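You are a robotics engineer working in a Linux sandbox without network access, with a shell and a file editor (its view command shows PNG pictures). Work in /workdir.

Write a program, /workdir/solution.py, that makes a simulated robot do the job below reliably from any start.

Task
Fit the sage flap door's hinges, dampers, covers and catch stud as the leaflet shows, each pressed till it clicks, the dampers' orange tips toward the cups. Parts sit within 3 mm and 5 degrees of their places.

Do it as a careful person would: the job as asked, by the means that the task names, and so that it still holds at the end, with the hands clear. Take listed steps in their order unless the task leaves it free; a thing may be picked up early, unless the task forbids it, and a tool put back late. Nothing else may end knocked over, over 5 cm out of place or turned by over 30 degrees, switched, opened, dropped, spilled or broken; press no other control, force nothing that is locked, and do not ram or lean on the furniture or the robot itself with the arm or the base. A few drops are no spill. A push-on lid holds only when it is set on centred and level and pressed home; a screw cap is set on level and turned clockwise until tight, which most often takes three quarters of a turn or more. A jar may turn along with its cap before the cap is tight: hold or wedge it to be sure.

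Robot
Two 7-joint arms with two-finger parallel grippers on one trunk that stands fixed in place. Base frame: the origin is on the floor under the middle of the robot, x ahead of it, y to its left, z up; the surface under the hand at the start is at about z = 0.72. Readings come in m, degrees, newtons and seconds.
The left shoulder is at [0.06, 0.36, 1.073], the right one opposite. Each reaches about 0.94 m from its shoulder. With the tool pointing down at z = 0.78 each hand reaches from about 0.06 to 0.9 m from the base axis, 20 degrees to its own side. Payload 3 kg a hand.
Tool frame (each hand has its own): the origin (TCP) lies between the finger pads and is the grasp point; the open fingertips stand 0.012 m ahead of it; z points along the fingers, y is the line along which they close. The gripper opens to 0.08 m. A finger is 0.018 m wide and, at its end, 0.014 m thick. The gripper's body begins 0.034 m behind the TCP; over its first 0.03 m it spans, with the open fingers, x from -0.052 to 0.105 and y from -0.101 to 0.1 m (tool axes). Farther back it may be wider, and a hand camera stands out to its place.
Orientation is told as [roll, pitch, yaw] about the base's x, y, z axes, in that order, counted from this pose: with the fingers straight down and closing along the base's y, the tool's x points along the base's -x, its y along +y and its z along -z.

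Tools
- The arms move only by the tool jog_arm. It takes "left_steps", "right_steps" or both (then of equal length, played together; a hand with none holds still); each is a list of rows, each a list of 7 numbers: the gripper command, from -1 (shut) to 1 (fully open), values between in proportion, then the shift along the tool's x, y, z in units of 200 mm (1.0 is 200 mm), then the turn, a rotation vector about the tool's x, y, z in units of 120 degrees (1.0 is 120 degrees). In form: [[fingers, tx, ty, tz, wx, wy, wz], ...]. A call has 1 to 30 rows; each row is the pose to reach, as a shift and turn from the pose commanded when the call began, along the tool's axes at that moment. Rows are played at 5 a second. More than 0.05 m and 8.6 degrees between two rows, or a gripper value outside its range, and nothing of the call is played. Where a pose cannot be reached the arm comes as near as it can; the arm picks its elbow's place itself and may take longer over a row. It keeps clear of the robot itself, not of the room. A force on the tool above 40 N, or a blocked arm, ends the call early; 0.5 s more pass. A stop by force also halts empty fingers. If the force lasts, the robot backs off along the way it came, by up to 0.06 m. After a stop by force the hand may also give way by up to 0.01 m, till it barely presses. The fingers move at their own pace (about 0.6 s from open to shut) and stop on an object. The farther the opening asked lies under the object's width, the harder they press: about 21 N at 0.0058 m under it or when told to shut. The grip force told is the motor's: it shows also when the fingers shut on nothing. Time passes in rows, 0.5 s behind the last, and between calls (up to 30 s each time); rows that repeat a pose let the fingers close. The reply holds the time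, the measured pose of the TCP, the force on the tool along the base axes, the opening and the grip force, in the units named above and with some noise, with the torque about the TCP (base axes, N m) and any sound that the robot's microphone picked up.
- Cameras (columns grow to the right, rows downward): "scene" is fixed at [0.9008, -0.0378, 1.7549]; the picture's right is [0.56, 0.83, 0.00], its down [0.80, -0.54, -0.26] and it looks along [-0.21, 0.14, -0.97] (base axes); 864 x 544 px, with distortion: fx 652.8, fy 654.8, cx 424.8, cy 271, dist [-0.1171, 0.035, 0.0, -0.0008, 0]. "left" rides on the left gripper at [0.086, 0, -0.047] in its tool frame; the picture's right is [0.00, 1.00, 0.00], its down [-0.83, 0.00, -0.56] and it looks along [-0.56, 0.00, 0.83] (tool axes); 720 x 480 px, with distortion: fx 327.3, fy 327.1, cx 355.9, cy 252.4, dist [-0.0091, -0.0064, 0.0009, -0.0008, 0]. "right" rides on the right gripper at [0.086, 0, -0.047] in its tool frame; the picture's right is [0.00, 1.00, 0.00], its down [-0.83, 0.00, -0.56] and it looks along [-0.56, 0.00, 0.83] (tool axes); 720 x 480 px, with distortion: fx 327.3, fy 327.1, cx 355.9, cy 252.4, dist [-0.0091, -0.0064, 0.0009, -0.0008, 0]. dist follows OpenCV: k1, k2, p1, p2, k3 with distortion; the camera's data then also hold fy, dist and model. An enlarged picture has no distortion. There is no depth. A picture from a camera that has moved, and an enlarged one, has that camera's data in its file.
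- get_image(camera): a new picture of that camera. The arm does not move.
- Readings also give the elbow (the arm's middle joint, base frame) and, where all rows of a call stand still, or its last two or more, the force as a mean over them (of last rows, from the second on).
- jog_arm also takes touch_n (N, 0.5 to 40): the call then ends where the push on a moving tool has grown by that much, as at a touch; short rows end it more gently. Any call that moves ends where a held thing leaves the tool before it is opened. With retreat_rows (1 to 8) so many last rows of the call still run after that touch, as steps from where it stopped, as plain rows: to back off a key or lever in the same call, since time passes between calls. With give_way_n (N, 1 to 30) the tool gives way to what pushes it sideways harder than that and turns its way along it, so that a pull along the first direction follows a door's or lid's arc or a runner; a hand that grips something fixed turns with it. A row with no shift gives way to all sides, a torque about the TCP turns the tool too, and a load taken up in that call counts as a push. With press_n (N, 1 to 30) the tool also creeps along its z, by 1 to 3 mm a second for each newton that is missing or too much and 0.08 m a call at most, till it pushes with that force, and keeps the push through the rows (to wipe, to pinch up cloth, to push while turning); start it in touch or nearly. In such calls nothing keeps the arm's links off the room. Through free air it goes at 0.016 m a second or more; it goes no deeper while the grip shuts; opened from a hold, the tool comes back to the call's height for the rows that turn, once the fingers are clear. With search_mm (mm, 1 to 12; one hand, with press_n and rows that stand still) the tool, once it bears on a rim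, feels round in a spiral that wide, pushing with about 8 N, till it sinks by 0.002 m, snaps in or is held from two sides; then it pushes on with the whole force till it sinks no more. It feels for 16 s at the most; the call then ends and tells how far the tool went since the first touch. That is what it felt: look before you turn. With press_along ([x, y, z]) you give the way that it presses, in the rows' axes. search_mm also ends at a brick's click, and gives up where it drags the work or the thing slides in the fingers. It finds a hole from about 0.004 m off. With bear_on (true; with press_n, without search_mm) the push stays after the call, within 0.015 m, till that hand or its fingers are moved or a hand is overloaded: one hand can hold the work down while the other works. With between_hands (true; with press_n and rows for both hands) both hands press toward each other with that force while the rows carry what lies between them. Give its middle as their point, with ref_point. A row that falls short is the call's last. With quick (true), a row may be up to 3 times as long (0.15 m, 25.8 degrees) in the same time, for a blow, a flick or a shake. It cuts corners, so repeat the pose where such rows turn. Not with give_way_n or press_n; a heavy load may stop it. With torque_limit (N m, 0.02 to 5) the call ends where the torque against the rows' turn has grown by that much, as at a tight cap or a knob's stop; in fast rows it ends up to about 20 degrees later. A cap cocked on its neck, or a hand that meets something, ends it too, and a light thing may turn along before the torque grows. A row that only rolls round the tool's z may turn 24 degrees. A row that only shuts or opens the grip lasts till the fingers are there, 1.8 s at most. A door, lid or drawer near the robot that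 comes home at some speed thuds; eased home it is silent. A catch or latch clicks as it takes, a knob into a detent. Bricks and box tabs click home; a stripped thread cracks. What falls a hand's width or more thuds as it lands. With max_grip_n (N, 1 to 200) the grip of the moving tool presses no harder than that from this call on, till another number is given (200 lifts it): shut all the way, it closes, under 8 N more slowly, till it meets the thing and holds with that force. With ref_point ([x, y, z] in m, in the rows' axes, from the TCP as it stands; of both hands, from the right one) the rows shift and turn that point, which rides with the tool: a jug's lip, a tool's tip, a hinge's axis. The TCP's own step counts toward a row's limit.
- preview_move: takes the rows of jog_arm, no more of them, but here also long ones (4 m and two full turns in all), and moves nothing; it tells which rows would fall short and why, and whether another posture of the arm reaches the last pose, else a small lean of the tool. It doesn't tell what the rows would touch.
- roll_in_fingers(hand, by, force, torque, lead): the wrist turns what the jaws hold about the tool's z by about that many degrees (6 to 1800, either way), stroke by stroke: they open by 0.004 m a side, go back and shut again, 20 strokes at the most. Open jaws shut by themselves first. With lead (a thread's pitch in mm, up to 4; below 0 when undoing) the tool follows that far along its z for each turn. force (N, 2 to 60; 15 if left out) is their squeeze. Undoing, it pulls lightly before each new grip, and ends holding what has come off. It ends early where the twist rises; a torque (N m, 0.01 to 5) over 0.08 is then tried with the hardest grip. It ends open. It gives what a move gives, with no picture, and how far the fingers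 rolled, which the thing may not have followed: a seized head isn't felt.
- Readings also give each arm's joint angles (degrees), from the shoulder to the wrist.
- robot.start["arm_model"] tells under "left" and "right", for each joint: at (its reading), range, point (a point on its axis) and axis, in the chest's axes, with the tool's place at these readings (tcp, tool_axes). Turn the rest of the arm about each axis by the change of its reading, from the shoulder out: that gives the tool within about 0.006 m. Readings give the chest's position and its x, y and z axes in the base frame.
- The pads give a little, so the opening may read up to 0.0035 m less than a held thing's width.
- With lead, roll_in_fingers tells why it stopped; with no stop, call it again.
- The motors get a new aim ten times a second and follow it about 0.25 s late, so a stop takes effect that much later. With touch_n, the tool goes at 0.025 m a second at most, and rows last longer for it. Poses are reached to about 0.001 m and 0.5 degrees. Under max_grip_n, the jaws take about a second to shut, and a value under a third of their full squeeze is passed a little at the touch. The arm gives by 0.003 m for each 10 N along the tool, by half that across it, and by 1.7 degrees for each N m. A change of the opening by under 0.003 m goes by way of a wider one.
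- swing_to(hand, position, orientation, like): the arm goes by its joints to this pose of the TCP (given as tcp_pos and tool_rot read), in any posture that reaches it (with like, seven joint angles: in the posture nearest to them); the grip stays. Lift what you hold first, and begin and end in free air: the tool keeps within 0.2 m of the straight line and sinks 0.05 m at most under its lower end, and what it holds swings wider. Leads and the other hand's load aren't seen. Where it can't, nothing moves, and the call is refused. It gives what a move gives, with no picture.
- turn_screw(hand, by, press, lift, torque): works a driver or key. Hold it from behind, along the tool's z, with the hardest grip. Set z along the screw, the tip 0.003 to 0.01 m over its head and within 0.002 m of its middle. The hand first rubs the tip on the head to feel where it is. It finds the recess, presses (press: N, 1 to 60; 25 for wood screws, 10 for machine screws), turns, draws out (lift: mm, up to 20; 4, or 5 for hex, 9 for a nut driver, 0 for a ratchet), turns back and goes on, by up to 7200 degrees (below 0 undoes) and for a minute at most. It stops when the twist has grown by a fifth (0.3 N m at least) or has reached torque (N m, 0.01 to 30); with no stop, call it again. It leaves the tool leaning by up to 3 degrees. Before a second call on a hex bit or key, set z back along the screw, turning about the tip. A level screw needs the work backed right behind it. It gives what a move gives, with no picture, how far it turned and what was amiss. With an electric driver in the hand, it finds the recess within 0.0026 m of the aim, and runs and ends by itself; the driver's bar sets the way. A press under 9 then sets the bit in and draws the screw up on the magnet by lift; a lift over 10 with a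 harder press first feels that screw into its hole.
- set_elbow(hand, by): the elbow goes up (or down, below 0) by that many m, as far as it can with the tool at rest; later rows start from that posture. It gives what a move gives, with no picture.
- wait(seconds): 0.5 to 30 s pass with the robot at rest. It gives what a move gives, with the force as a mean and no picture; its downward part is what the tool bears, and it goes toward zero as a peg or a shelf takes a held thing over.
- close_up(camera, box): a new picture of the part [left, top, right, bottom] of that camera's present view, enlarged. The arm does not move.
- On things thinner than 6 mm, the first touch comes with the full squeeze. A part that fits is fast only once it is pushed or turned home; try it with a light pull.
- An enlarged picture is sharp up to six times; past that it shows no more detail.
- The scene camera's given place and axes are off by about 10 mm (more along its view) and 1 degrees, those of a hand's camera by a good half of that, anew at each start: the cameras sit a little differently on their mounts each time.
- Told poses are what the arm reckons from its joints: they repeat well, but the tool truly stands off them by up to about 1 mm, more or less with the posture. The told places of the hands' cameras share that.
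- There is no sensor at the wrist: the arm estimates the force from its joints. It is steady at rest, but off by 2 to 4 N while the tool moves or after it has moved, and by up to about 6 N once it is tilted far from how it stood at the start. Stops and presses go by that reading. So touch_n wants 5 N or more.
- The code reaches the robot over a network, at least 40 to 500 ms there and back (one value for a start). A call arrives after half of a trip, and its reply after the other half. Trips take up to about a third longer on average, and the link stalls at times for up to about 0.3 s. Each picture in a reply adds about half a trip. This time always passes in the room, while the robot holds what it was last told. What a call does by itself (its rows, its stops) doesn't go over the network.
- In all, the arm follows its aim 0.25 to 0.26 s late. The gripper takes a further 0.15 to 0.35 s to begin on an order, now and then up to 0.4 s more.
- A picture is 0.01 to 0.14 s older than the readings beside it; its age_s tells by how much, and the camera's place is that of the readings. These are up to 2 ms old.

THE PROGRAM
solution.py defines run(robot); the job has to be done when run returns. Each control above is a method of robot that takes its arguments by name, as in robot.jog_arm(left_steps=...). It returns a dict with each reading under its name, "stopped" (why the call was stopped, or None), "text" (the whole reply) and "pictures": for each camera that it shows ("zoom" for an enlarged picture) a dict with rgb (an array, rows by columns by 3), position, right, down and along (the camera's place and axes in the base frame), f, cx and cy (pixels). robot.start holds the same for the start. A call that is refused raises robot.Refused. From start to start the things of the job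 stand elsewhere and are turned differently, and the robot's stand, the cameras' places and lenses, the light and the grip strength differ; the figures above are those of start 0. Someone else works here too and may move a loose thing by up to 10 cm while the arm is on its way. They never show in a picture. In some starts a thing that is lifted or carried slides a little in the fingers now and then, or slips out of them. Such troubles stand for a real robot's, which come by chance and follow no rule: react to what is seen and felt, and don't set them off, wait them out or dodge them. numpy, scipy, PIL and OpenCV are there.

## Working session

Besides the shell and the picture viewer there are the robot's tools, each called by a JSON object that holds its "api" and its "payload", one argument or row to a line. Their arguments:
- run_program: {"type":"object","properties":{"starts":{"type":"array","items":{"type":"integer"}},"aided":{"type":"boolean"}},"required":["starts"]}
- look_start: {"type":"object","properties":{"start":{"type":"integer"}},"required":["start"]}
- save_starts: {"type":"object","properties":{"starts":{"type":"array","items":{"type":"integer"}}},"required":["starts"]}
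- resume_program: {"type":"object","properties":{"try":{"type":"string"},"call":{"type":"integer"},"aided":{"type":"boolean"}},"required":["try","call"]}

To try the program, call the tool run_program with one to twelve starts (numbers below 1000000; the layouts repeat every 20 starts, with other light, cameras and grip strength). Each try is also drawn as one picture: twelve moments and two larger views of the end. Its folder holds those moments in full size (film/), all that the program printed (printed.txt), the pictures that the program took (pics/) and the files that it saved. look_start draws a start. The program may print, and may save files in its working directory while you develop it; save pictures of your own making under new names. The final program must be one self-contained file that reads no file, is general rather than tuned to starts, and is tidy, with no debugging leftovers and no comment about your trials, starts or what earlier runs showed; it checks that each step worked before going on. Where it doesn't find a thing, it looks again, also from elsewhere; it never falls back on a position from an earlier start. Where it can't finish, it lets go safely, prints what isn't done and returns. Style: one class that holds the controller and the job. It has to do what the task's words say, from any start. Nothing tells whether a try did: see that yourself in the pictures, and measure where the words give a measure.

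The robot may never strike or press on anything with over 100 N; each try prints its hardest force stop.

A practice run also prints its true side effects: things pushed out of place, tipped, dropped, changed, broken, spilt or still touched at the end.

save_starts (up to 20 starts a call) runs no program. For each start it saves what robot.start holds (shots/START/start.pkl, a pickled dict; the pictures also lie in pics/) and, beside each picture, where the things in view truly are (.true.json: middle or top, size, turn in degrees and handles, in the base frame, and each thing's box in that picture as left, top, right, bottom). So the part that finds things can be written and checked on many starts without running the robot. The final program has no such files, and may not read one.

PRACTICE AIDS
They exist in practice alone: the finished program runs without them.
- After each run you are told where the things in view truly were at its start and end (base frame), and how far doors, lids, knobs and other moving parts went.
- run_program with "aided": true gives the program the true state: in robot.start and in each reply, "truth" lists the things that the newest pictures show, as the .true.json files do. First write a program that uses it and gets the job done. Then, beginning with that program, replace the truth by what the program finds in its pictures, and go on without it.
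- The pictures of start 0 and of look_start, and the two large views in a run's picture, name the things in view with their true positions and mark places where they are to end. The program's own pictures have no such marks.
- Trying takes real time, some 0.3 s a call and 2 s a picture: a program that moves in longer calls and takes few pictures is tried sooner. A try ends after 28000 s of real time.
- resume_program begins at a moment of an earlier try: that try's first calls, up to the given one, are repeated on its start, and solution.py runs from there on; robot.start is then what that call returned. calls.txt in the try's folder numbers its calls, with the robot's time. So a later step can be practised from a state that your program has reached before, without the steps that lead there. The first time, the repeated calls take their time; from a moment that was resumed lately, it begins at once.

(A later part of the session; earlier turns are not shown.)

```bash
cd /workdir && wc -l src/*.py && cat build.sh && cat src/a_geom.py
```

```text
  521 src/a_geom.py
  124 src/b_kit.py
  325 src/c_find.py
  159 src/d_arm.py
  352 src/e_plan.py
  571 src/f_job.py
 2052 total
#!/bin/bash
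cd /workdir; if [ "$1" = final ]; then cat src/[a-f]_*.py > solution.py; else cat src/[a-f]_*.py w/hooks.py $2 > solution.py; fi; python3 -m py_compile solution.py
"""Fits the hinges, dampers, covers and catch stud of the flap door.

Things are found by laying the edges of their shapes on the pictures: roughly with the scene
camera, then closely with the camera of the hand that works on them.
"""
import collections
import contextlib
import functools
import itertools
from types import SimpleNamespace

import cv2
import numpy as np
from numpy.linalg import norm
from scipy.spatial import KDTree
from scipy.spatial.transform import Rotation

MM = 0.001
UP = np.array([0.0, 0.0, 1.0])


# ---------------------------------------------------------------- poses (4 x 4 matrices)

def pose(position=(0, 0, 0), roll=0.0, pitch=0.0, yaw=0.0):
    matrix = np.eye(4)
    matrix[:3, :3] = Rotation.from_euler("xyz", [roll, pitch, yaw], degrees=True).as_matrix()
    matrix[:3, 3] = position
    return matrix


def twist(vector):
    """The pose given by a shift (m) and a rotation vector (rad)."""
    matrix = np.eye(4)
    matrix[:3, :3] = cv2.Rodrigues(np.asarray(vector[3:], float))[0]
    matrix[:3, 3] = vector[:3]
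    return matrix


def untwist(matrix):
    return np.r_[matrix[:3, 3], Rotation.from_matrix(matrix[:3, :3]).as_rotvec()]


def inverse(matrix):
    result = np.eye(4)
    result[:3, :3] = matrix[:3, :3].T
    result[:3, 3] = -matrix[:3, :3].T @ matrix[:3, 3]
    return result


def apply(matrix, points):
    return np.asarray(points, float) @ matrix[:3, :3].T + matrix[:3, 3]


def shifted(matrix, by):
    result = matrix.copy()
    result[:3, 3] += by
    return result


def raised(matrix, height):
    """Lifted to that height, unless it is higher already."""
    return shifted(matrix, max(0, height - matrix[2, 3]) * UP)


def turned(matrix, degrees):
    """Turned about the upright line through its origin."""
    result = matrix.copy()
    result[:3, :3] = pose(yaw=degrees)[:3, :3] @ matrix[:3, :3]
    return result


def between(a, b, share):
    return a @ twist(share * untwist(inverse(a) @ b))


def yaw_of(matrix):
    return np.degrees(np.arctan2(matrix[1, 0] - matrix[0, 1], matrix[0, 0] + matrix[1, 1]))


def tilt_of(matrix):
    return np.degrees(np.arccos(np.clip(matrix[2, 2], -1, 1)))


def gap(a, b):
    """Distance (m) and angle (degrees) between two poses."""
    change = inverse(a) @ b
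    return (norm(change[:3, 3]),
            np.degrees(np.arccos(np.clip((np.trace(change) - 2) / 2, -1, 1))))


def near(a, b, distance, degrees):
    return bool(np.all(np.less(gap(a, b), (distance, degrees))))


def unit(vectors):
    vectors = np.asarray(vectors, float)
    return vectors / np.maximum(norm(vectors, axis=-1, keepdims=True), 1e-12)


def disc(radius, step, first=(1, 0, 0), second=(0, 1, 0)):
    """Shifts that fill a disc."""
    line = np.arange(-round(radius / step), round(radius / step) + 1) * step
    a, b = (v.ravel() for v in np.meshgrid(line, line))
    shifts = np.outer(a, first) + np.outer(b, second)
    return shifts[np.hypot(a, b) <= radius + step / 2]


# ---------------------------------------------------------------- shapes

def new_shape(spacing=1.5):
    """Convex pieces, given in mm, with sample points along the edges that a camera can see."""
    return SimpleNamespace(
        spacing=spacing,
        samples=np.zeros((0, 15)),  # point, tangent, two face normals, fillet, crease, piece
        solids=[],                  # normals and offsets of the faces of each piece
        corners=[])                 # vertices of each piece


def add_edge(shape, start, end, first, second, fillet=0.0, crease=True, piece=None):
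    count = max(1, round(norm(end - start) / shape.spacing))
    points = start + np.outer((np.arange(count) + 0.5) / count, end - start)
    rest = np.r_[unit(end - start), unit(first), unit(second), fillet * MM, crease,
                 len(shape.solids) if piece is None else piece]
    shape.samples = np.vstack([shape.samples, np.c_[points * MM, np.tile(rest, (count, 1))]])


def add_solid(shape, corners, normals):
    shape.corners.append(corners * MM)
    shape.solids.append((normals, (corners @ normals.T).max(0) * MM))


def add_prism(shape, section, span, axis=2, fillet=0.0, creases=True, edges=True):
    """A convex section, in the two other axes, drawn out along an axis."""
    along = np.eye(3)[axis]
    ring = np.insert(np.array(section, float), axis, 0, axis=1)
    faces = unit(np.cross(np.roll(ring, -1, 0) - ring, along))
    faces *= np.sign(faces[0] @ (ring[0] - ring.mean(0)))
    before = np.roll(faces, 1, 0)
    core = ring - fillet * (faces + before) / (1 + (faces * before).sum(1, keepdims=True))
    low, high = core + along * (min(span) + fillet), core + along * (max(span) - fillet)
    for k in range(len(ring) if edges else 0):
        add_edge(shape, low[k], high[k], before[k], faces[k], fillet, creases)
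        add_edge(shape, low[k - 1], low[k], before[k], -along, fillet, creases)
        add_edge(shape, high[k - 1], high[k], before[k], along, fillet, creases)
    add_solid(shape, np.vstack([ring + along * end for end in span]),
              np.vstack([faces, along, -along]))


def add_box(shape, x, y, z, **options):
    add_prism(shape, [(x[0], y[0]), (x[1], y[0]), (x[1], y[1]), (x[0], y[1])], z, **options)


def add_lathe(shape, origin, profile, axis=2, sides=24):
    """A turned piece; profile holds (height, radius) pairs from the bottom to the top."""
    w, u, v = np.roll(np.eye(3), -axis, axis=0)

    def radial(k):
        return u * np.cos(2 * np.pi * k / sides) + v * np.sin(2 * np.pi * k / sides)

    def point(level, k):
        return np.asarray(origin) + w * profile[level][0] + radial(k) * profile[level][1]

    def normal(band, k):
        if band < 0 or band == len(profile) - 1:
            return -w if band < 0 else w
        rise, widening = np.subtract(profile[band + 1], profile[band])
        return unit(radial(k) * rise - w * widening)

    places = list(itertools.product(range(len(profile)), range(sides)))
    for level, k in places:
        add_edge(shape, point(level, k), point(level, k + 1),
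                 normal(level - 1, k + 0.5), normal(level, k + 0.5), crease=False)
        if level + 1 < len(profile):
            add_edge(shape, point(level, k), point(level + 1, k),
                     normal(level, k - 0.5), normal(level, k + 0.5), crease=False)
    add_solid(shape, np.array([point(*place) for place in places]),
              np.array([w, -w] + [radial(k * sides / 12) for k in range(12)]))


def add_hole(shape, centre, radius, sides=24):
    """The rim of a hole in a level face."""
    angles = 2 * np.pi * np.arange(sides + 1) / sides
    rim = np.c_[np.cos(angles), np.sin(angles), 0 * angles] * radius
    for a, b in zip(rim, rim[1:]):
        add_edge(shape, centre + a, centre + b, UP, -a - b, piece=-1)


def merged(things):
    """One shape made of these (shape, pose) pairs."""
    whole = new_shape()
    for shape, at in things:
        samples = shape.samples.copy()
        samples[:, :12] = (samples[:, :12].reshape(-1, 4, 3) @ at[:3, :3].T).reshape(-1, 12)
        samples[:, :3] += at[:3, 3]
        samples[samples[:, 14] >= 0, 14] += len(whole.solids)
        whole.samples = np.vstack([whole.samples, samples])
        for piece, (normals, _) in zip(shape.corners, shape.solids):
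            add_solid(whole, apply(at, piece) / MM, normals @ at[:3, :3].T)
    return whole


def corners(shape, at):
    return apply(at, np.vstack(shape.corners))


def hides(shape, points, eye, owners=-1):
    """Which points lie behind one of the pieces, seen from eye; all in the shape's frame."""
    rays = unit(eye - points)
    hidden = np.zeros(len(points), bool)
    for piece, (normals, offsets) in enumerate(shape.solids):
        room = offsets - 0.15 * MM - points @ normals.T
        rate = rays @ normals.T
        rate[np.abs(rate) < 1e-9] = 1e-9
        enter = np.where(rate < 0, room / rate, 0).max(1)
        leave = np.where(rate > 0, room / rate, np.inf).min(1)
        hidden |= (np.maximum(enter, 0) < leave) & (owners != piece)
    return hidden


def outline(shape, eye):
    """Points and tangents of the edge samples that show toward eye, in the shape's frame."""
    point, tangent, first, second = np.split(shape.samples[:, :12], 4, axis=1)
    fillet, crease, piece = shape.samples[:, 12:].T
    ray = unit(eye - point)
    a, b = (first * ray).sum(1), (second * ray).sum(1)
    rim = a * b <= 0
    bulge = np.where(rim[:, None], first * np.abs(b)[:, None] + second * np.abs(a)[:, None],
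                     first + second)
    point = point + unit(bulge) * fillet[:, None]
    shown = np.flatnonzero(rim | ((a > 0) & (crease > 0)))
    shown = shown[~hides(shape, point[shown], eye, piece[shown])]
    return point[shown], tangent[shown]


def resting(shape, roll, pitch, height):
    """The shape's pose where it lies, turned like this, on a level plane at that height."""
    at = pose(roll=roll, pitch=pitch)
    points = corners(shape, at)
    return shifted(at, np.r_[-(points.min(0) + points.max(0))[:2] / 2, height - points[:, 2].min()])


# ---------------------------------------------------------------- pictures

def new_view(rgb, f, centre, camera, cover=()):
    """An undistorted picture; cover holds (shape, pose) of what may stand in the way."""
    return SimpleNamespace(rgb=rgb, f=f, centre=np.array(centre, float), pose=camera,
                           size=np.array(rgb.shape[1::-1]), cover=list(cover), slopes={}, maps={})


def camera_of(picture):
    axes = np.array([picture["right"], picture["down"], picture["along"]]).T
    camera = pose(picture["position"])
    camera[:3, :3] = Rotation.from_matrix(axes).as_matrix()
    return camera


def project(view, points):
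    local = apply(inverse(view.pose), points)
    return view.centre + view.f * local[..., :2] / np.maximum(local[..., 2:], 1e-3)


def scale(view, point):
    """Pixels to the metre at that point."""
    return view.f / max(apply(inverse(view.pose), point)[2], 1e-3)


def inside(view, pixels, margin=3):
    return ((pixels > margin) & (pixels < view.size - 1 - margin)).all(-1)


def ground(view, pixels, height):
    """Where the rays through these pixels meet a level plane."""
    flat = (np.asarray(pixels, float) - view.centre) / view.f
    rays = np.concatenate([flat, np.ones_like(flat[..., :1])], -1) @ view.pose[:3, :3].T
    return view.pose[:3, 3] + rays * (height - view.pose[2, 3]) / rays[..., 2:]


def crop(view, points, margin):
    """The part of a view that shows these points, with a margin (m) round them."""
    pixels, rim = project(view, points), margin * scale(view, points.mean(0))
    low = np.clip(pixels.min(0) - rim, 0, view.size - 8).astype(int)
    high = np.clip(pixels.max(0) + rim, low + 8, view.size).astype(int)
    return new_view(view.rgb[low[1]:high[1], low[0]:high[0]], view.f, view.centre - low,
                    view.pose, view.cover)


def plan_view(views, middle, radius, grain):
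    """Views taken from one point, joined and turned to look straight down; grain is the size of
    a pixel on the bench. What none of them shows is black."""
    eye, size = views[0].pose[:3, 3], round(2 * radius / grain)
    plan = new_view(np.zeros((size, size, 3), np.uint8), (eye[2] - middle[2]) / grain,
                    size / 2 - (middle - eye)[:2] * [1, -1] / grain, pose(eye, roll=180),
                    views[0].cover)

    def rays(view):
        lens = np.array([[view.f, 0, view.centre[0]], [0, view.f, view.centre[1]], [0, 0, 1]])
        return view.pose[:3, :3] @ np.linalg.inv(lens)

    for view in views:
        cv2.warpPerspective(np.maximum(view.rgb, 1), np.linalg.solve(rays(view), rays(plan)),
                            (size, size), plan.rgb, cv2.INTER_LINEAR | cv2.WARP_INVERSE_MAP,
                            cv2.BORDER_TRANSPARENT)
    return plan


def piece_hull(view, piece, at):
    return cv2.convexHull(np.int32(np.round(project(view, apply(at, piece)))))


def silhouette(view, things, margin=0.0):
    """The pixels that show these (shape, pose) pairs or lie within margin (m) of them."""
    mask = np.zeros(view.rgb.shape[:2], np.uint8)
    for shape, at in things:
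        rim = round(2 * margin * scale(view, at[:3, 3]))
        for piece in shape.corners:
            hull = piece_hull(view, piece, at)
            cv2.fillConvexPoly(mask, hull, 1)
            if rim:
                cv2.polylines(mask, [hull], True, 1, rim)
    return mask > 0


def slopes_of(view, blur):
    """Slopes of brightness and of two colour differences, and the light level around."""
    blur = max(1.0, 2 ** (round(2 * np.log2(blur)) / 2))
    if blur not in view.slopes:
        red, green, blue = cv2.split(view.rgb.astype(np.float32))
        grey = (red + green + blue) / 3
        planes = cv2.merge([grey, 1.3 * (red - blue), 2.0 * (green - (red + blue) / 2)])
        planes = cv2.GaussianBlur(planes, (0, 0), blur) * (2.5 * blur / 8)
        level = cv2.blur(grey, (2 * round(2 * blur) + 3,) * 2) + 14
        view.slopes[blur] = cv2.Sobel(planes, -1, 1, 0), cv2.Sobel(planes, -1, 0, 1), level
    return view.slopes[blur]


def crispness(gx, gy, nx, ny):
    """The slope across a normal, less that along it."""
    across, along = (np.sqrt(np.einsum("...k,...k->...", g, g))
                     for g in (gx * nx + gy * ny, gy * nx - gx * ny))
    return np.maximum(across - along, 0)


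def edge_maps(view, blur):
    """For each of twelve normals, a thinned map of how much each place looks like such an edge."""
    thin = max(1, int(blur))
    if thin not in view.maps:
        gx, gy, level = (plane[::thin, ::thin] for plane in slopes_of(view, blur))
        values = [crispness(gx, gy, np.float32(np.cos(angle)), np.float32(np.sin(angle)))
                  for angle in np.arange(12) * np.pi / 12]
        view.maps[thin] = np.array([np.pad(v / (v + 0.25 * level), (0, 1)) for v in values])
    return view.maps[thin], thin


def edges(view, shape, at):
    """The shape's visible edge samples: points (own frame), pixels and normals."""
    eye = view.pose[:3, 3]
    points, tangents = outline(shape, apply(inverse(at), eye))
    world = apply(at, points)
    pixels = project(view, world)
    run = project(view, apply(at, points + 1e-4 * tangents)) - pixels
    keep = inside(view, pixels) & (norm(run, axis=1) > 0.3e-4 * scale(view, at[:3, 3]))
    for other, where in view.cover:
        back = inverse(where)
        keep &= ~hides(other, apply(back, world), apply(back, eye))
    return points[keep], pixels[keep], unit(run[keep, ::-1] * [-1, 1])


def match(view, shape, at, reach):
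    """Pairs each visible edge sample with the likeliest picture edge within reach (m). Gives the
    samples, the planes through the camera and those edges, and how clear the edges are."""
    points, pixels, normals = edges(view, shape, at)
    if not len(points):
        return points, np.zeros((0, 3)), np.zeros(0)
    span = max(reach * scale(view, apply(at, points.mean(0))), 2.5)
    tries = np.linspace(-span, span, 25)
    where = np.float32(pixels[:, None] + tries[:, None] * normals[:, None])
    gx, gy, level = (cv2.remap(plane, where, None, cv2.INTER_LINEAR)
                     for plane in slopes_of(view, span / 6))
    value = crispness(gx, gy, *np.float32(normals.T[..., None, None]))
    value = value / np.maximum(level.mean(1, keepdims=True), 14)
    before, here, after = value[:, :-2], value[:, 1:-1], value[:, 2:]
    worth = (here > before) * (here >= after) * here / (here + 0.15)
    best = (worth * np.exp(-1.5 * (tries[1:-1] / span) ** 2)).argmax(1)
    before, here, after, worth = (v[np.arange(len(best)), best]
                                  for v in (before, here, after, worth))
    fine = np.clip(0.5 * (after - before) / np.maximum(2 * here - before - after, 1e-6), -1, 1)
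    found = pixels + (tries[best + 1] + fine * (tries[1] - tries[0]))[:, None] * normals
    return points, np.c_[normals, -(normals * (found - view.centre)).sum(1) / view.f], worth


def misfit(relative, points, planes):
    """How far (m) the samples lie off their planes, and the slopes of that by the shape's pose."""
    own = planes @ relative[:3, :3]
    return (planes * apply(relative, points)).sum(1), np.c_[own, np.cross(points, own)]


def weights(off, worth, reach):
    return worth ** 2 / (1 + (off / (0.35 * reach)) ** 2) / reach ** 2


def firmness(shift, turn, frame=np.eye(4)):
    """The weight of a belief that a pose is off by no more than these mm and degrees along and
    about the axes of frame."""
    axes = np.kron(np.eye(2), frame[:3, :3])
    return axes @ np.diag(np.r_[np.multiply(shift, MM), np.radians(turn)] ** -2.0) @ axes.T


def agreement(view, shape, at, within=0.5 * MM):
    """How well the shape's edges lie on edges of the picture, from 0 to 1."""
    points, planes, worth = match(view, shape, at, 2.5 * within)
    off = misfit(inverse(view.pose) @ at, points, planes)[0]
    return (worth * np.exp(-0.5 * (off / within) ** 2)).sum() / max(len(worth), 25)


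def closedness(view, shape, at):
    """1 where the picture has edges on all sides of the shape, 0 where one side has none."""
    points, planes, worth = match(view, shape, at, 1.75 * MM)
    pixels, normals = project(view, apply(at, points)), planes[:, :2]
    outward = np.sign((normals * (pixels - pixels.sum(0) / max(len(pixels), 1))).sum(1))
    angles = np.arange(8) * np.pi / 4
    flanks = (normals @ [np.cos(angles), np.sin(angles)]).T * outward > 0.85
    return min([1] + [worth[flank].mean() / 0.3 for flank in flanks if flank.sum() > 7])


def fit(views, shape, start, firm, reaches):
    """Moves the shape till its edges lie on the pictures' edges; reaches are in mm."""
    at, axes = start, np.kron(np.eye(2), start[:3, :3])
    firm = axes.T @ firm @ axes
    for reach in np.repeat(reaches, 2) * MM:
        matches = [match(view, shape, at, reach) for view in views]
        for _ in range(3):
            normal, pull = firm.copy(), firm @ untwist(inverse(start) @ at)
            for view, (points, planes, worth) in zip(views, matches):
                off, slopes = misfit(inverse(view.pose) @ at, points, planes)
                weight = weights(off, worth, reach)
                normal += slopes.T @ (slopes * weight[:, None])
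                pull += slopes.T @ (weight * off)
            at = at @ twist(-np.linalg.solve(normal, pull))
    return at


def calibrated(views, seen, door, shape):
    """Makes views from a hand camera agree, given the shape's pose as each one shows it. Gives the
    correction of the camera's place and the shape's true pose."""
    told, start, correction = [view.pose for view in views], door, np.eye(4)
    firm = np.zeros((12, 12))
    firm[:6, :6], firm[6:, 6:] = firmness((50, 50, 0.3), (0.3, 0.3, 5)), firmness([10] * 3, [1] * 3)
    for reach in np.array([3, 2, 2, 1.4, 1.4, 1]) * MM:
        matches = [match(view, shape, at, reach) for view, at in zip(views, seen)]
        for step in range(6):
            normal = firm.copy()
            pull = firm @ np.r_[untwist(inverse(start) @ door), untwist(correction)]
            for camera, (points, planes, worth) in zip(told, matches):
                relative = inverse(camera @ correction) @ door
                off, slopes = misfit(relative, points, planes)
                slopes = np.c_[slopes, -planes, np.cross(planes, apply(relative, points))]
                weight = weights(off * (step > 1), worth, reach)
                normal += slopes.T @ (slopes * weight[:, None])
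                pull += slopes.T @ (weight * off)
            change = -np.linalg.solve(normal, pull)
            door, correction = door @ twist(change[:6]), correction @ twist(change[6:])
        seen = [door] * len(views)
        for view, camera in zip(views, told):
            view.pose = camera @ correction
    return correction, door


def shift_scores(view, shape, at, shifts, step):
    """How much of the shape's edges lies near edges of the picture, for each shift."""
    _, pixels, normals = edges(view, shape, at)
    if len(pixels) < 15:
        return np.zeros(len(shifts))
    some = np.linspace(0, len(pixels) - 1, min(len(pixels), 150)).astype(int)
    maps, thin = edge_maps(view, 0.55 * step * scale(view, at[:3, 3]))
    middle = apply(at, shape.corners[0].mean(0))
    moved = project(view, middle + shifts) - project(view, middle)
    column, row = (np.clip(np.int32(np.rint(np.float32(pixels[some, k, None] / thin)
                                            + np.float32(moved[:, k] / thin))),
                           -1, maps.shape[2 - k] - 1) for k in (0, 1))
    normal = np.rint(np.arctan2(*normals[some].T[::-1]) * 12 / np.pi).astype(int) % 12
    return maps[normal[:, None], row, column].mean(0)


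def scan(views, shape, starts, shifts, step):
    """Scores and poses of the best places for each start among shifts that lie step (m) apart."""
    ranked = []
    for at in starts:
        score = sum(shift_scores(view, shape, at, shifts, step) for view in views)
        for _ in range(2 * score.any()):
            best = score.argmax()
            ranked.append((score[best], shifted(at, shifts[best])))
            score[norm(shifts - shifts[best], axis=1) < 2.5 * step] = 0
    return ranked


def leading(ranked, count, step):
    """The best poses of a scan that aren't much the same."""
    chosen = []
    for _, at in sorted(ranked, key=lambda entry: -entry[0]):
        if not any(near(at, other, 2 * step, 16) for other in chosen):
            chosen.append(at)
            if len(chosen) == count:
                break
    return chosen


def best_fit(views, shape, starts, firm, reaches=(3, 2, 1.4, 1, 0.7)):
    """The best of the fits from several starts: its agreement and its pose."""
    fits = [fit(views, shape, start, firm, reaches) for start in starts]
    marks = [np.mean([agreement(view, shape, at, 0.7 * reaches[-1] * MM) for view in views])
             for at in fits]
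    return max(zip(marks, fits), key=lambda entry: entry[0], default=(0.0, None))


def locate(view, shape, starts, shifts, firm):
    """The agreement and the pose of a shape that lies within these shifts of one of the starts,
    most likely at the first."""
    ranked = sorted(scan([view], shape, starts, shifts, 1.5 * MM), key=lambda entry: -entry[0])
    expected = best_fit([view], shape, starts[:1], firm)
    found = best_fit([view], shape, [at for _, at in ranked[:8]], firm)
    return found if found[0] > expected[0] + 0.04 else expected
```

```bash
cd /workdir && cat src/b_kit.py src/c_find.py
```

```text
# ---------------------------------------------------------------- the kit and the bench
# The door's origin is the middle of its top face, with the cup holes toward +y. A hinge's origin
# is the middle of its cup, level with the door's face, with its arm along +y. A clip's origin is
# the middle of the face that rests on the hinge's arm; the stud's is the middle under its head.

BENCH_Z, MAT_Z, RACK_Z, DOOR_Z = 0.72, 0.722, 0.738, 0.7408
CUPS = [np.array([side * 115.0, 68.5, 0]) for side in (-1, 1)]
STUD_HOLE = np.array([0, -62.0, 0])
RACK_CUPS = [np.array([0, y, 0.0]) for y in (-75, 55)]
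ARM_TOP = 23.3


def add_hinge_holes(shape, cup):
    add_hole(shape, cup, 17.5)
    for side in (-1, 1):
        add_hole(shape, cup + [side * 22.75, -9.5, 0], 4.15, sides=16)


def add_board(shape, width, depth, thickness):
    """A board of which only the top face's rim counts as an edge."""
    rim = np.array([(-1, -1, 0), (1, -1, 0), (1, 1, 0), (-1, 1, 0)]) * [width / 2, depth / 2, 0]
    for k in range(4):
        add_edge(shape, rim[k - 1], rim[k], UP, np.cross(rim[k] - rim[k - 1], UP), crease=False)
    add_prism(shape, rim[:, :2], (-thickness, 0), edges=False)


def door_shape():
    shape = new_shape(4.0)
    add_box(shape, (-180, 180), (-90, 90), (-18.8, 0))
    shape.spacing = 1.5
    for cup in CUPS:
        add_hinge_holes(shape, cup)
    add_hole(shape, STUD_HOLE, 4.15, sides=16)
    return shape


def rack_shape():
    shape = new_shape(4.0)
    add_board(shape, 80, 287, 18)
    for cup in RACK_CUPS:
        add_hinge_holes(shape, cup)
        add_box(shape, (-21, 21), (cup[1] + 65, cup[1] + 75), (0, 10.3), creases=False)
    add_hole(shape, np.array([0, -124.0, 0]), 4.15, sides=16)
    return shape


def leaflet_shape():
    """The slanted stand; its origin is the middle of its low edge, on the bench."""
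    shape = new_shape(6.0)
    add_prism(shape, [(0, 0), (306, 0), (265, 147), (0, 3)], (-210, 210), axis=0, edges=False)
    sheet = np.array([(-210, 0, 3), (210, 0, 3), (210, 265, 147), (-210, 265, 147)], float)
    for k in range(4):
        add_edge(shape, sheet[k - 1], sheet[k], UP, UP, piece=0)
    return shape


def hinge_shape():
    shape = new_shape()
    add_box(shape, (-8.9, 8.9), (5, 78.2), (10.3, ARM_TOP), fillet=0.8)
    for y in (7.4, 38.3, 75.1):
        rib = [(y - 1.1, ARM_TOP), (y + 1.1, ARM_TOP), (y + 0.45, 26.7), (y - 0.45, 26.7)]
        add_prism(shape, rib, (-9, 9), axis=0, creases=False)
    for side in (-1, 1):
        add_box(shape, (side * 15, side * 30.8), (-17.4, -1), (0, 1.4), fillet=0.3)
        add_lathe(shape, (side * 22.75, -9.5, 0), [(-10, 2.5), (-8, 3.8), (0, 3.8)], sides=12)
    add_lathe(shape, (0, 0, 0), [(-11.5, 15.8), (-9.5, 17.3), (1.3, 17.3)])
    add_box(shape, (-7, 7), (0, 12), (8, 20.5), edges=False)
    add_hole(shape, np.array([0, 0, 1.3]), 15.4)
    return shape


def clip_shape(length, height, legs, fillet):
    shape, ends = new_shape(1.0), (-length / 2, length / 2)
    add_box(shape, (-12.15, 12.15), ends, (0, height), fillet=fillet, creases=False)
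    leg = [(9.3, 0), (12.15, 0), (12.15, -legs), (10.8, -legs), (9.3, 2.3 - legs)]
    for side in (-1, 1):
        add_prism(shape, [(side * x, z) for x, z in leg], ends, axis=1, creases=False)
    return shape


def damper_shape():
    shape = clip_shape(27, 14.3, 8.7, 2.1)
    for profile in ([(-21.5, 2.8), (-13.5, 2.8)], [(-25.6, 3), (-24.6, 4), (-22.5, 4), (-21.5, 3)]):
        add_lathe(shape, (0, 0, 9.2), profile, axis=1, sides=12)
    return shape


def stud_shape():
    shape = new_shape(1.0)
    add_lathe(shape, (0, 0, 0), [(0, 8), (1, 9), (10, 9), (11, 8)])
    add_lathe(shape, (0, 0, 0), [(-9, 2.2), (-6, 3.8), (0, 3.8)], sides=16)
    return shape


DOOR, RACK, LEAFLET = door_shape(), rack_shape(), leaflet_shape()
SHAPES = {"hinge": hinge_shape(), "damper": damper_shape(),
          "cover": clip_shape(33, 4, 10.85, 1.4), "stud": stud_shape()}

# Roll and pitch of each way in which a part can lie, the right way up first; how many of them are
# usual; the ways in which it may lean on something; and the step in which it is sought.
RESTS = {"hinge": [(-19, 0), (-4, 0), (180, 0), (0, 130), (0, -130), (-38, 0), (-19, 35), (-19, -35)],
         "damper": [(0, 0), (180, 0), (0, 90), (0, -90), (-90, 0), (51, 0)],
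         "cover": [(0, 0), (180, 0), (0, 90), (90, 0)],
         "stud": [(0, 0), (180, 0), (90, 0), (57, 0)]}
USUAL = {"hinge": 2, "damper": 1, "cover": 1, "stud": 4}
ALL_ROUND = [(roll, pitch) for pitch in range(-75, 76, 25)
             for roll in np.arange(0, 359, 360 / round(14 * np.cos(np.radians(pitch))))]
LEANS = {"hinge": list(itertools.product(range(-45, 31, 12), [*range(-45, 46, 15), 90, 135, 180, 225, 270])),
         "damper": ALL_ROUND, "cover": ALL_ROUND, "stud": [(30, 0), (120, 0), (150, 0)]}
STEPS = {"hinge": 3 * MM, "damper": 2 * MM, "cover": 2 * MM, "stud": 2 * MM}

# The colour of each piece of a part, where it tells anything.
PAINT = {"hinge": ["grey"] + [None] * 9, "damper": ["slate", "slate", "slate", None, "orange"],
         "cover": ["black"] * 3, "stud": ["brass", "pale"]}

# The seats on the door in the leaflet's order, and the turns that leave a part the same.
SITES = [SimpleNamespace(name=f"{kind} {number}", kind=kind, seat=pose((cup + on_hinge) * MM))
         for kind, on_hinge in (("hinge", 0), ("damper", [0, 22.85, ARM_TOP]),
                                ("cover", [0, 56.7, ARM_TOP]))
         for number, cup in enumerate(CUPS, 1)]
SITES.append(SimpleNamespace(name="stud", kind="stud", seat=pose(STUD_HOLE * MM)))
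SAME = {"hinge": [0], "damper": [0], "cover": [0, 180], "stud": range(0, 360, 30)}


# ---------------------------------------------------------------- finding things

def tints(rgb, blur=1.0):
    """Logarithms of red over green, of blue over green, and of green."""
    red, green, blue = cv2.split(np.log(cv2.GaussianBlur(rgb.astype(np.float32), (0, 0), blur) + 4))
    return red - green, blue - green, green


def millimetre(view):
    """Pixels to the millimetre on the bench."""
    return MM * scale(view, ground(view, view.size / 2, BENCH_Z))


def smoothed(mask, size, *steps):
    """The mask after these morphological steps with a round brush that many pixels wide."""
    brush = cv2.getStructuringElement(cv2.MORPH_ELLIPSE, (2 * int(size / 2) + 1,) * 2)
    mask = mask.astype(np.uint8)
    for step in steps:
        mask = cv2.morphologyEx(mask, step, brush)
    return mask > 0


def patches(view, mask, height):
    """The outlines of the mask's patches on a level plane, the largest first."""
    found = cv2.findContours(mask.astype(np.uint8), cv2.RETR_EXTERNAL, cv2.CHAIN_APPROX_SIMPLE)[0]
    return [np.float32(ground(view, contour[:, 0], height)[:, :2])
            for contour in sorted(found, key=cv2.contourArea, reverse=True)]


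def rectangle(rim):
    """Middle, length, width and the long side's direction of the least rectangle round a rim."""
    middle, (length, width), yaw = cv2.minAreaRect(rim / MM)
    if length < width:
        length, width, yaw = width, length, yaw + 90
    return np.array(middle) * MM, length * MM, width * MM, yaw


def depth_in(rim, point):
    """How far a point lies inside a rim."""
    return cv2.pointPolygonTest(rim, (float(point[0]), float(point[1])), True)


def hull_mask(view, rim, height):
    mask = np.zeros(view.rgb.shape[:2], np.uint8)
    pixels = project(view, np.c_[rim, np.full(len(rim), height)])
    return cv2.fillConvexPoly(mask, cv2.convexHull(np.int32(pixels)), 1) > 0


def sampled(view, mask, points):
    pixels = np.clip(project(view, points), 0, view.size - 1).astype(int)
    return mask[pixels[..., 1], pixels[..., 0]]


def door_tint(view, door):
    """The tints of the door's face, which tell the colour cast of a camera."""
    points = apply(door, disc(0.07, 0.005))
    points = points[inside(view, project(view, points))]
    return np.array([np.median(sampled(view, plane, points)) for plane in tints(view.rgb)])


def colours(view, tint):
    """Masks of the colours in a view of the bench, judged against the wood's own colour."""
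    shown, planes = view.rgb[..., 0] > 0, tints(view.rgb)
    wood = tint + [0.40, -0.08, -0.07]
    woody = shown & (np.abs(planes[0] - wood[0]) < 0.08) & (np.abs(planes[1] - wood[1]) < 0.1)
    red, blue, light = (plane - np.float32(np.median(plane[woody]) if woody.any() else guess)
                        for plane, guess in zip(planes, wood))
    green = (red + blue < -0.17) & (red < -0.15)
    gaudy = green | (blue - red > 0.8)
    grey, brass = shown & ~gaudy & (blue - red > 0.28), shown & ~gaudy & (blue < -0.27)
    return SimpleNamespace(
        gaudy=gaudy, grey=grey, brass=brass, orange=red > 0.17,
        wood=shown & ~green & ~brass & (blue - red < 0.15), white=grey & (light > 0.05),
        pale=shown & (blue > 0.08) & (light > -0.7), slate=grey & (light > -1.4) & (light < 0.2),
        black=grey & (light < -0.7), mm=millimetre(view))


def find_door(view, done):
    """The pose of the door with these sites done, from its green face and its holes, or None."""
    red, blue, _ = tints(view.rgb)
    green = (red + blue < -0.27) & (red < 0.06) & (blue - red > -0.42)
    face = smoothed(green, 8 * millimetre(view), cv2.MORPH_OPEN, cv2.MORPH_CLOSE)
    for rim in patches(view, face, DOOR_Z)[:3]:
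        middle, length, width, yaw = rectangle(rim)
        if 0.32 < length < 0.41 and 0.15 < width < 0.23:
            starts = [pose([*middle, DOOR_Z], yaw=yaw + turn) for turn in (0, 180)]
            mark, at = best_fit([crop(view, corners(DOOR, starts[0]), 0.07)],
                                merged(door_with(np.eye(4), done)), starts,
                                firmness((20, 20, 30), (1, 1, 3)), (12, 8, 5, 3.5, 2.5, 1.8))
            if mark > 0.35:
                return at
    return None


def laid_flat(view, door):
    """The level pose, at the door's known height, that shows at the same place in the view."""
    return pose(ground(view, project(view, door[:3, 3]), DOOR_Z), yaw=yaw_of(door))


def find_door_near(view, door):
    """Mark and pose of the bare door in a wide view from a hand, given roughly where it lies."""
    plan = plan_view([view], door[:3, 3], 0.27, MM)
    ranked = scan([plan], DOOR, [turned(door, turn) for turn in (-2, 0, 2)], disc(0.06, 0.004), 0.004)
    return best_fit([view], DOOR, leading(ranked, 4, 0.004), firmness((10, 10, 10), (1, 1, 2)),
                    (12, 8, 5, 3, 2, 1.4))


def find_bench(view, hue, door):
    """The convex rim of the wooden top that the door lies on."""
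    top = smoothed(hue.wood | silhouette(view, [(DOOR, door)], 0.03), 4 * hue.mm, cv2.MORPH_CLOSE)
    top = smoothed(top, 20 * hue.mm, cv2.MORPH_OPEN)
    _, labels = cv2.connectedComponents(top.astype(np.uint8))
    column, row = project(view, door[:3, 3]).astype(int)
    rim = patches(view, labels == labels[row, column], BENCH_Z)[0]
    return cv2.approxPolyDP(cv2.convexHull(rim), 0.004, True)[:, 0]


def sides(rim):
    """Middle, length and direction of each side of a polygon."""
    return [((a + b) / 2, norm(b - a), np.degrees(np.arctan2(*(b - a)[::-1])))
            for a, b in zip(rim, np.roll(rim, -1, 0))]


def find_leaflet(view, hue):
    """The pose of the leaflet's stand, or None."""
    paper = smoothed(hue.white, 4 * hue.mm, cv2.MORPH_OPEN)
    starts = [pose([*middle, BENCH_Z], yaw=yaw)
              for rim in patches(view, smoothed(paper, 12 * hue.mm, cv2.MORPH_CLOSE), BENCH_Z)[:5]
              for middle, length, yaw in sides(cv2.approxPolyDP(cv2.convexHull(rim), 0.02, True)[:, 0])
              if abs(length - 0.42) < 0.05]
    mark, at = best_fit([view], LEAFLET, starts, firmness((15, 15, 2), (0.5, 0.5, 3)), (16, 10, 6, 4))
    return at if mark > 0.4 else None


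def find_rack(view, hue, door, bench):
    """The pose of the hinges' rack, which stands square to the bench near the door, or None."""
    ranked, shifts = [], disc(0.42, 0.004)
    for yaw in {round(yaw + turn) % 360 for _, length, yaw in sides(bench) if length > 0.3
                for turn in range(0, 360, 90)}:
        at = pose([*door[:2, 3], RACK_Z], yaw=yaw)
        wooden = sampled(view, hue.wood, corners(RACK, at)[4:8] + shifts[:, None]).sum(1) >= 3
        ranked += scan([view], RACK, [at], shifts[wooden], 0.004) if wooden.any() else []
    mark, at = best_fit([view], RACK, leading(ranked, 4, 0.004), firmness((5, 5, 1), (0.2, 0.2, 1.5)),
                        (6, 4, 2.5))
    return at if mark > 0.28 else None


def find_fixtures(view, hue, world):
    """Adds to the world what it still lacks of the bench, the leaflet and the rack."""
    if world.bench is None:
        world.bench = find_bench(view, hue, world.door)
    if world.leaflet is None:
        world.leaflet = find_leaflet(view, hue)
    if world.rack is None:
        world.rack = find_rack(view, hue, world.door, world.bench)


def boards_of(world):
    return [(DOOR, world.door)] + ([] if world.rack is None else [(RACK, world.rack)])


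def board_under(boards, points):
    """The height of what lies under each point: one of these (shape, pose) boards or the bench."""
    heights = np.full(len(points), (BENCH_Z + MAT_Z) / 2)
    for shape, at in boards:
        within = np.abs(apply(inverse(at), points)[:, :2]) < shape.corners[0].max(0)[:2]
        heights[within.all(1)] = at[2, 3]
    return heights


def lacks(world, kind):
    return sum(part.kind == kind for part in world.loose) < len(open_sites(world, kind))


def middle_of(kind, at):
    points = corners(SHAPES[kind], np.eye(4))
    return apply(at, (points.min(0) + points.max(0)) / 2)


def apart(part, other):
    """The distance between the middles of two parts; infinite unless they are of one kind."""
    middles = [middle_of(one.kind, one.at)[:2] for one in (part, other)]
    return norm(middles[0] - middles[1]) if part.kind == other.kind else np.inf


def overlap(part, other):
    """Whether two parts take up much the same place on the bench."""
    bodies = [cv2.convexHull(np.float32(apply(one.at, SHAPES[one.kind].corners[0])[:, :2] / MM))
              for one in (part, other)]
    return cv2.intersectConvexConvex(*bodies)[0] > 0.3 * min(map(cv2.contourArea, bodies))


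def unspun(kind, at):
    """The same pose, but for a stud that stands on end without its meaningless turn."""
    on_end = kind == "stud" and abs(at[2, 2]) > 0.8
    return turned(at, -np.degrees(np.arctan2(at[1, 0], at[0, 0]))) if on_end else at


def yaws_of(kind, rest, step):
    return [0] if kind == "stud" and rest[0] % 180 == 0 else range(0, 360, step)


def likeness(view, hue, kind, at):
    """How much the view looks like a part at that pose, from 0 to 1: by the edges, by the colours
    of the pieces, and by whether it stands out from what is round it."""
    shape, paints = SHAPES[kind], PAINT[kind]
    part = crop(view, corners(shape, at), 0.008)
    left, top = np.rint(view.centre - part.centre).astype(int)
    window = np.s_[top:top + part.size[1], left:left + part.size[0]]
    pieces = np.full(part.rgb.shape[:2], -1, np.int16)
    middles = apply(at, [piece.mean(0) for piece in shape.corners])
    for piece in np.argsort(-norm(middles - view.pose[:3, 3], axis=1)):
        cv2.fillConvexPoly(pieces, piece_hull(part, shape.corners[piece], at), int(piece))
    pieces[silhouette(part, view.cover)] = -1
    ring = silhouette(part, [(shape, at)], 0.006) & ~silhouette(part, [(shape, at)], 0.003)
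    if not ring.any() or (pieces < 0).all():
        return 0.0
    alone = min(1, 1.5 - 6 * getattr(hue, paints[0])[window][ring].mean())
    mark = agreement(part, shape, at, 0.7 * MM) * max(alone, closedness(part, shape, at))
    for paint in set(paints) - {None}:
        mask = np.isin(pieces, [piece for piece, own in enumerate(paints) if own == paint])
        if mask.sum() > 12 * hue.mm ** 2:
            share = getattr(hue, paint)[window][mask].mean()
            if paint == "brass":
                share *= max(0, 1 - 4 * (hue.grey & hue.pale)[window][mask].mean())
            mark *= min(1, share / (0.6 if paint == paints[0] else 0.25))
    return mark


def find_kind(view, hue, free, world, kind, rests):
    """All that looks like this kind of part in the free pixels."""
    shape, step, boards = SHAPES[kind], STEPS[kind], boards_of(world)
    colour = np.float32(getattr(hue, PAINT[kind][0]) & free)
    dense = cv2.blur(colour, (round(13 * hue.mm),) * 2) > (0.25 if kind == "stud" else 0.55)
    stride = max(1, round(step / MM * hue.mm))
    pixels = stride * np.argwhere(dense[::stride, ::stride])[:, ::-1]
    starts = [world.door @ site.seat @ pose(3 * MM * UP) for site in open_sites(world, kind)]
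    starts += [part.at for part in world.earlier if part.kind == kind]
    if kind == "hinge" and world.rack is not None:
        starts += [world.rack @ pose(cup * MM) for cup in RACK_CUPS]
    heights = board_under(boards[:1 if kind == "hinge" else 2], ground(view, pixels, DOOR_Z + 0.01))
    for rest in rests:
        lying = resting(shape, *rest, 0)
        places = ground(view, pixels, heights[:, None] + apply(lying, shape.corners[0].mean(0))[2])
        places[:, 2] = heights
        cells, cell_of = np.unique(places // [0.09, 0.09, 0.005], axis=0, return_inverse=True)
        ranked = []
        for here in (places[cell_of == cell] for cell in range(len(cells))):
            ranked += scan([crop(view, here, np.ptp(corners(shape, lying)) + 0.01)], shape,
                           [pose(here.mean(0), yaw=yaw) @ lying
                            for yaw in yaws_of(kind, rest, 8 if kind == "hinge" else 12)],
                           here - here.mean(0), step)
        starts += leading(ranked, 20 if rest == RESTS[kind][0] else 8, step)
    found = []
    for start in starts:
        at = fit([crop(view, corners(shape, start), 0.012)], shape, start,
                 firmness((3, 3, 1.5), (3, 3, 6)), (3, 2, 1.4, 1))
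        part = SimpleNamespace(kind=kind, at=at)
        doubts = sum(apart(part, other) < 0.008 for other in world.refuted)
        part.mark = likeness(view, hue, kind, at) * 0.7 ** doubts
        if at[2, 3] > board_under(boards, at[None, :3, 3])[0] - 0.003:
            found.append(part)
    return found


def find_closely(views, world, part):
    """The mark and the pose of a part near the place where it seems to be, in views from several
    sides. Where no steady way to lie fits well, it may be leaning on something."""
    kind, shape, step = part.kind, SHAPES[part.kind], STEPS[part.kind]
    heights = board_under(boards_of(world), corners(shape, part.at))
    levels = np.arange(heights.min() - 0.008, heights.max() + 0.007, 1.5 * step)
    place = np.r_[middle_of(kind, part.at)[:2], levels.mean()]
    shifts = np.vstack([disc(6 * step, step) + (level - place[2]) * UP for level in levels])
    things = fixtures(world) + door_with(world.door, world.done)
    covered = [new_view(view.rgb, view.f, view.centre, view.pose, view.cover + things)
               for view in views]
    for rests, count in ((RESTS[kind], 12), (RESTS[kind] + LEANS[kind], 24)):
        starts = [pose(place, yaw=yaw) @ resting(shape, *rest, 0)
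                  for rest in rests for yaw in yaws_of(kind, rest, 15)]
        starts = [part.at] + leading(scan(views, shape, starts, shifts, step), count, step)
        mark, at = best_fit(covered, shape, starts, firmness((6, 6, 8), (10, 10, 10)),
                            (5, 3.5, 2.5, 1.8, 1.3, 1))
        mark *= middle_of(kind, at)[2] > BENCH_Z + 0.003
        if mark > 0.55:
            break
    return mark, unspun(kind, at)


def find_clutter(view, hue, bench, free):
    """The rims of the light, green or blue things, other than specks, in the free pixels."""
    things = smoothed((hue.white | hue.gaudy) & free, 3 * hue.mm, cv2.MORPH_OPEN)
    rims = patches(view, smoothed(things, 8 * hue.mm, cv2.MORPH_CLOSE), BENCH_Z)
    return [cv2.convexHull(rim)[:, 0] for rim in rims
            if rectangle(rim)[1] > 0.03 and depth_in(bench, rectangle(rim)[0]) > 0.02]


def sightings(view, hue, world, thorough):
    """Yields what looks like the parts that the world still lacks in a plan view, the likeliest
    first; also notes the clutter. A thorough search takes in odd ways to lie and faint signs."""
    leaflet = [thing for thing in fixtures(world) if thing[0] is LEAFLET]
    known = silhouette(view, leaflet + door_with(world.door, world.done)[1:], 0.003)
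    free = hull_mask(view, world.bench, BENCH_Z) & ~known & (view.rgb[..., 0] > 0)

    def search(*kinds):
        found = [part for kind in kinds if lacks(world, kind) for part in find_kind(
            view, hue, free, world, kind, RESTS[kind][:None if thorough else USUAL[kind]])]
        tried = []
        for part in sorted(found, key=lambda entry: -entry.mark):
            alike = [other for other in tried if other.kind == part.kind]
            if (lacks(world, part.kind) and part.mark > (0.1 if thorough else 0.22)
                    and len(alike) < 4 and all(apart(part, other) > 0.01 for other in alike)
                    and not any(overlap(part, other) for other in world.loose)):
                tried.append(part)
                yield part

    yield from search("hinge")
    free &= ~silhouette(view, loose_things(world.loose), 0.003)
    world.clutter = world.clutter or find_clutter(
        view, hue, world.bench, free & ~silhouette(view, [(DOOR, world.door)], 0.004))
    for rim in world.clutter:
        if rectangle(rim)[1] > 0.06:
            free &= ~hull_mask(view, rim, BENCH_Z)
    yield from search("damper", "cover", "stud")
```

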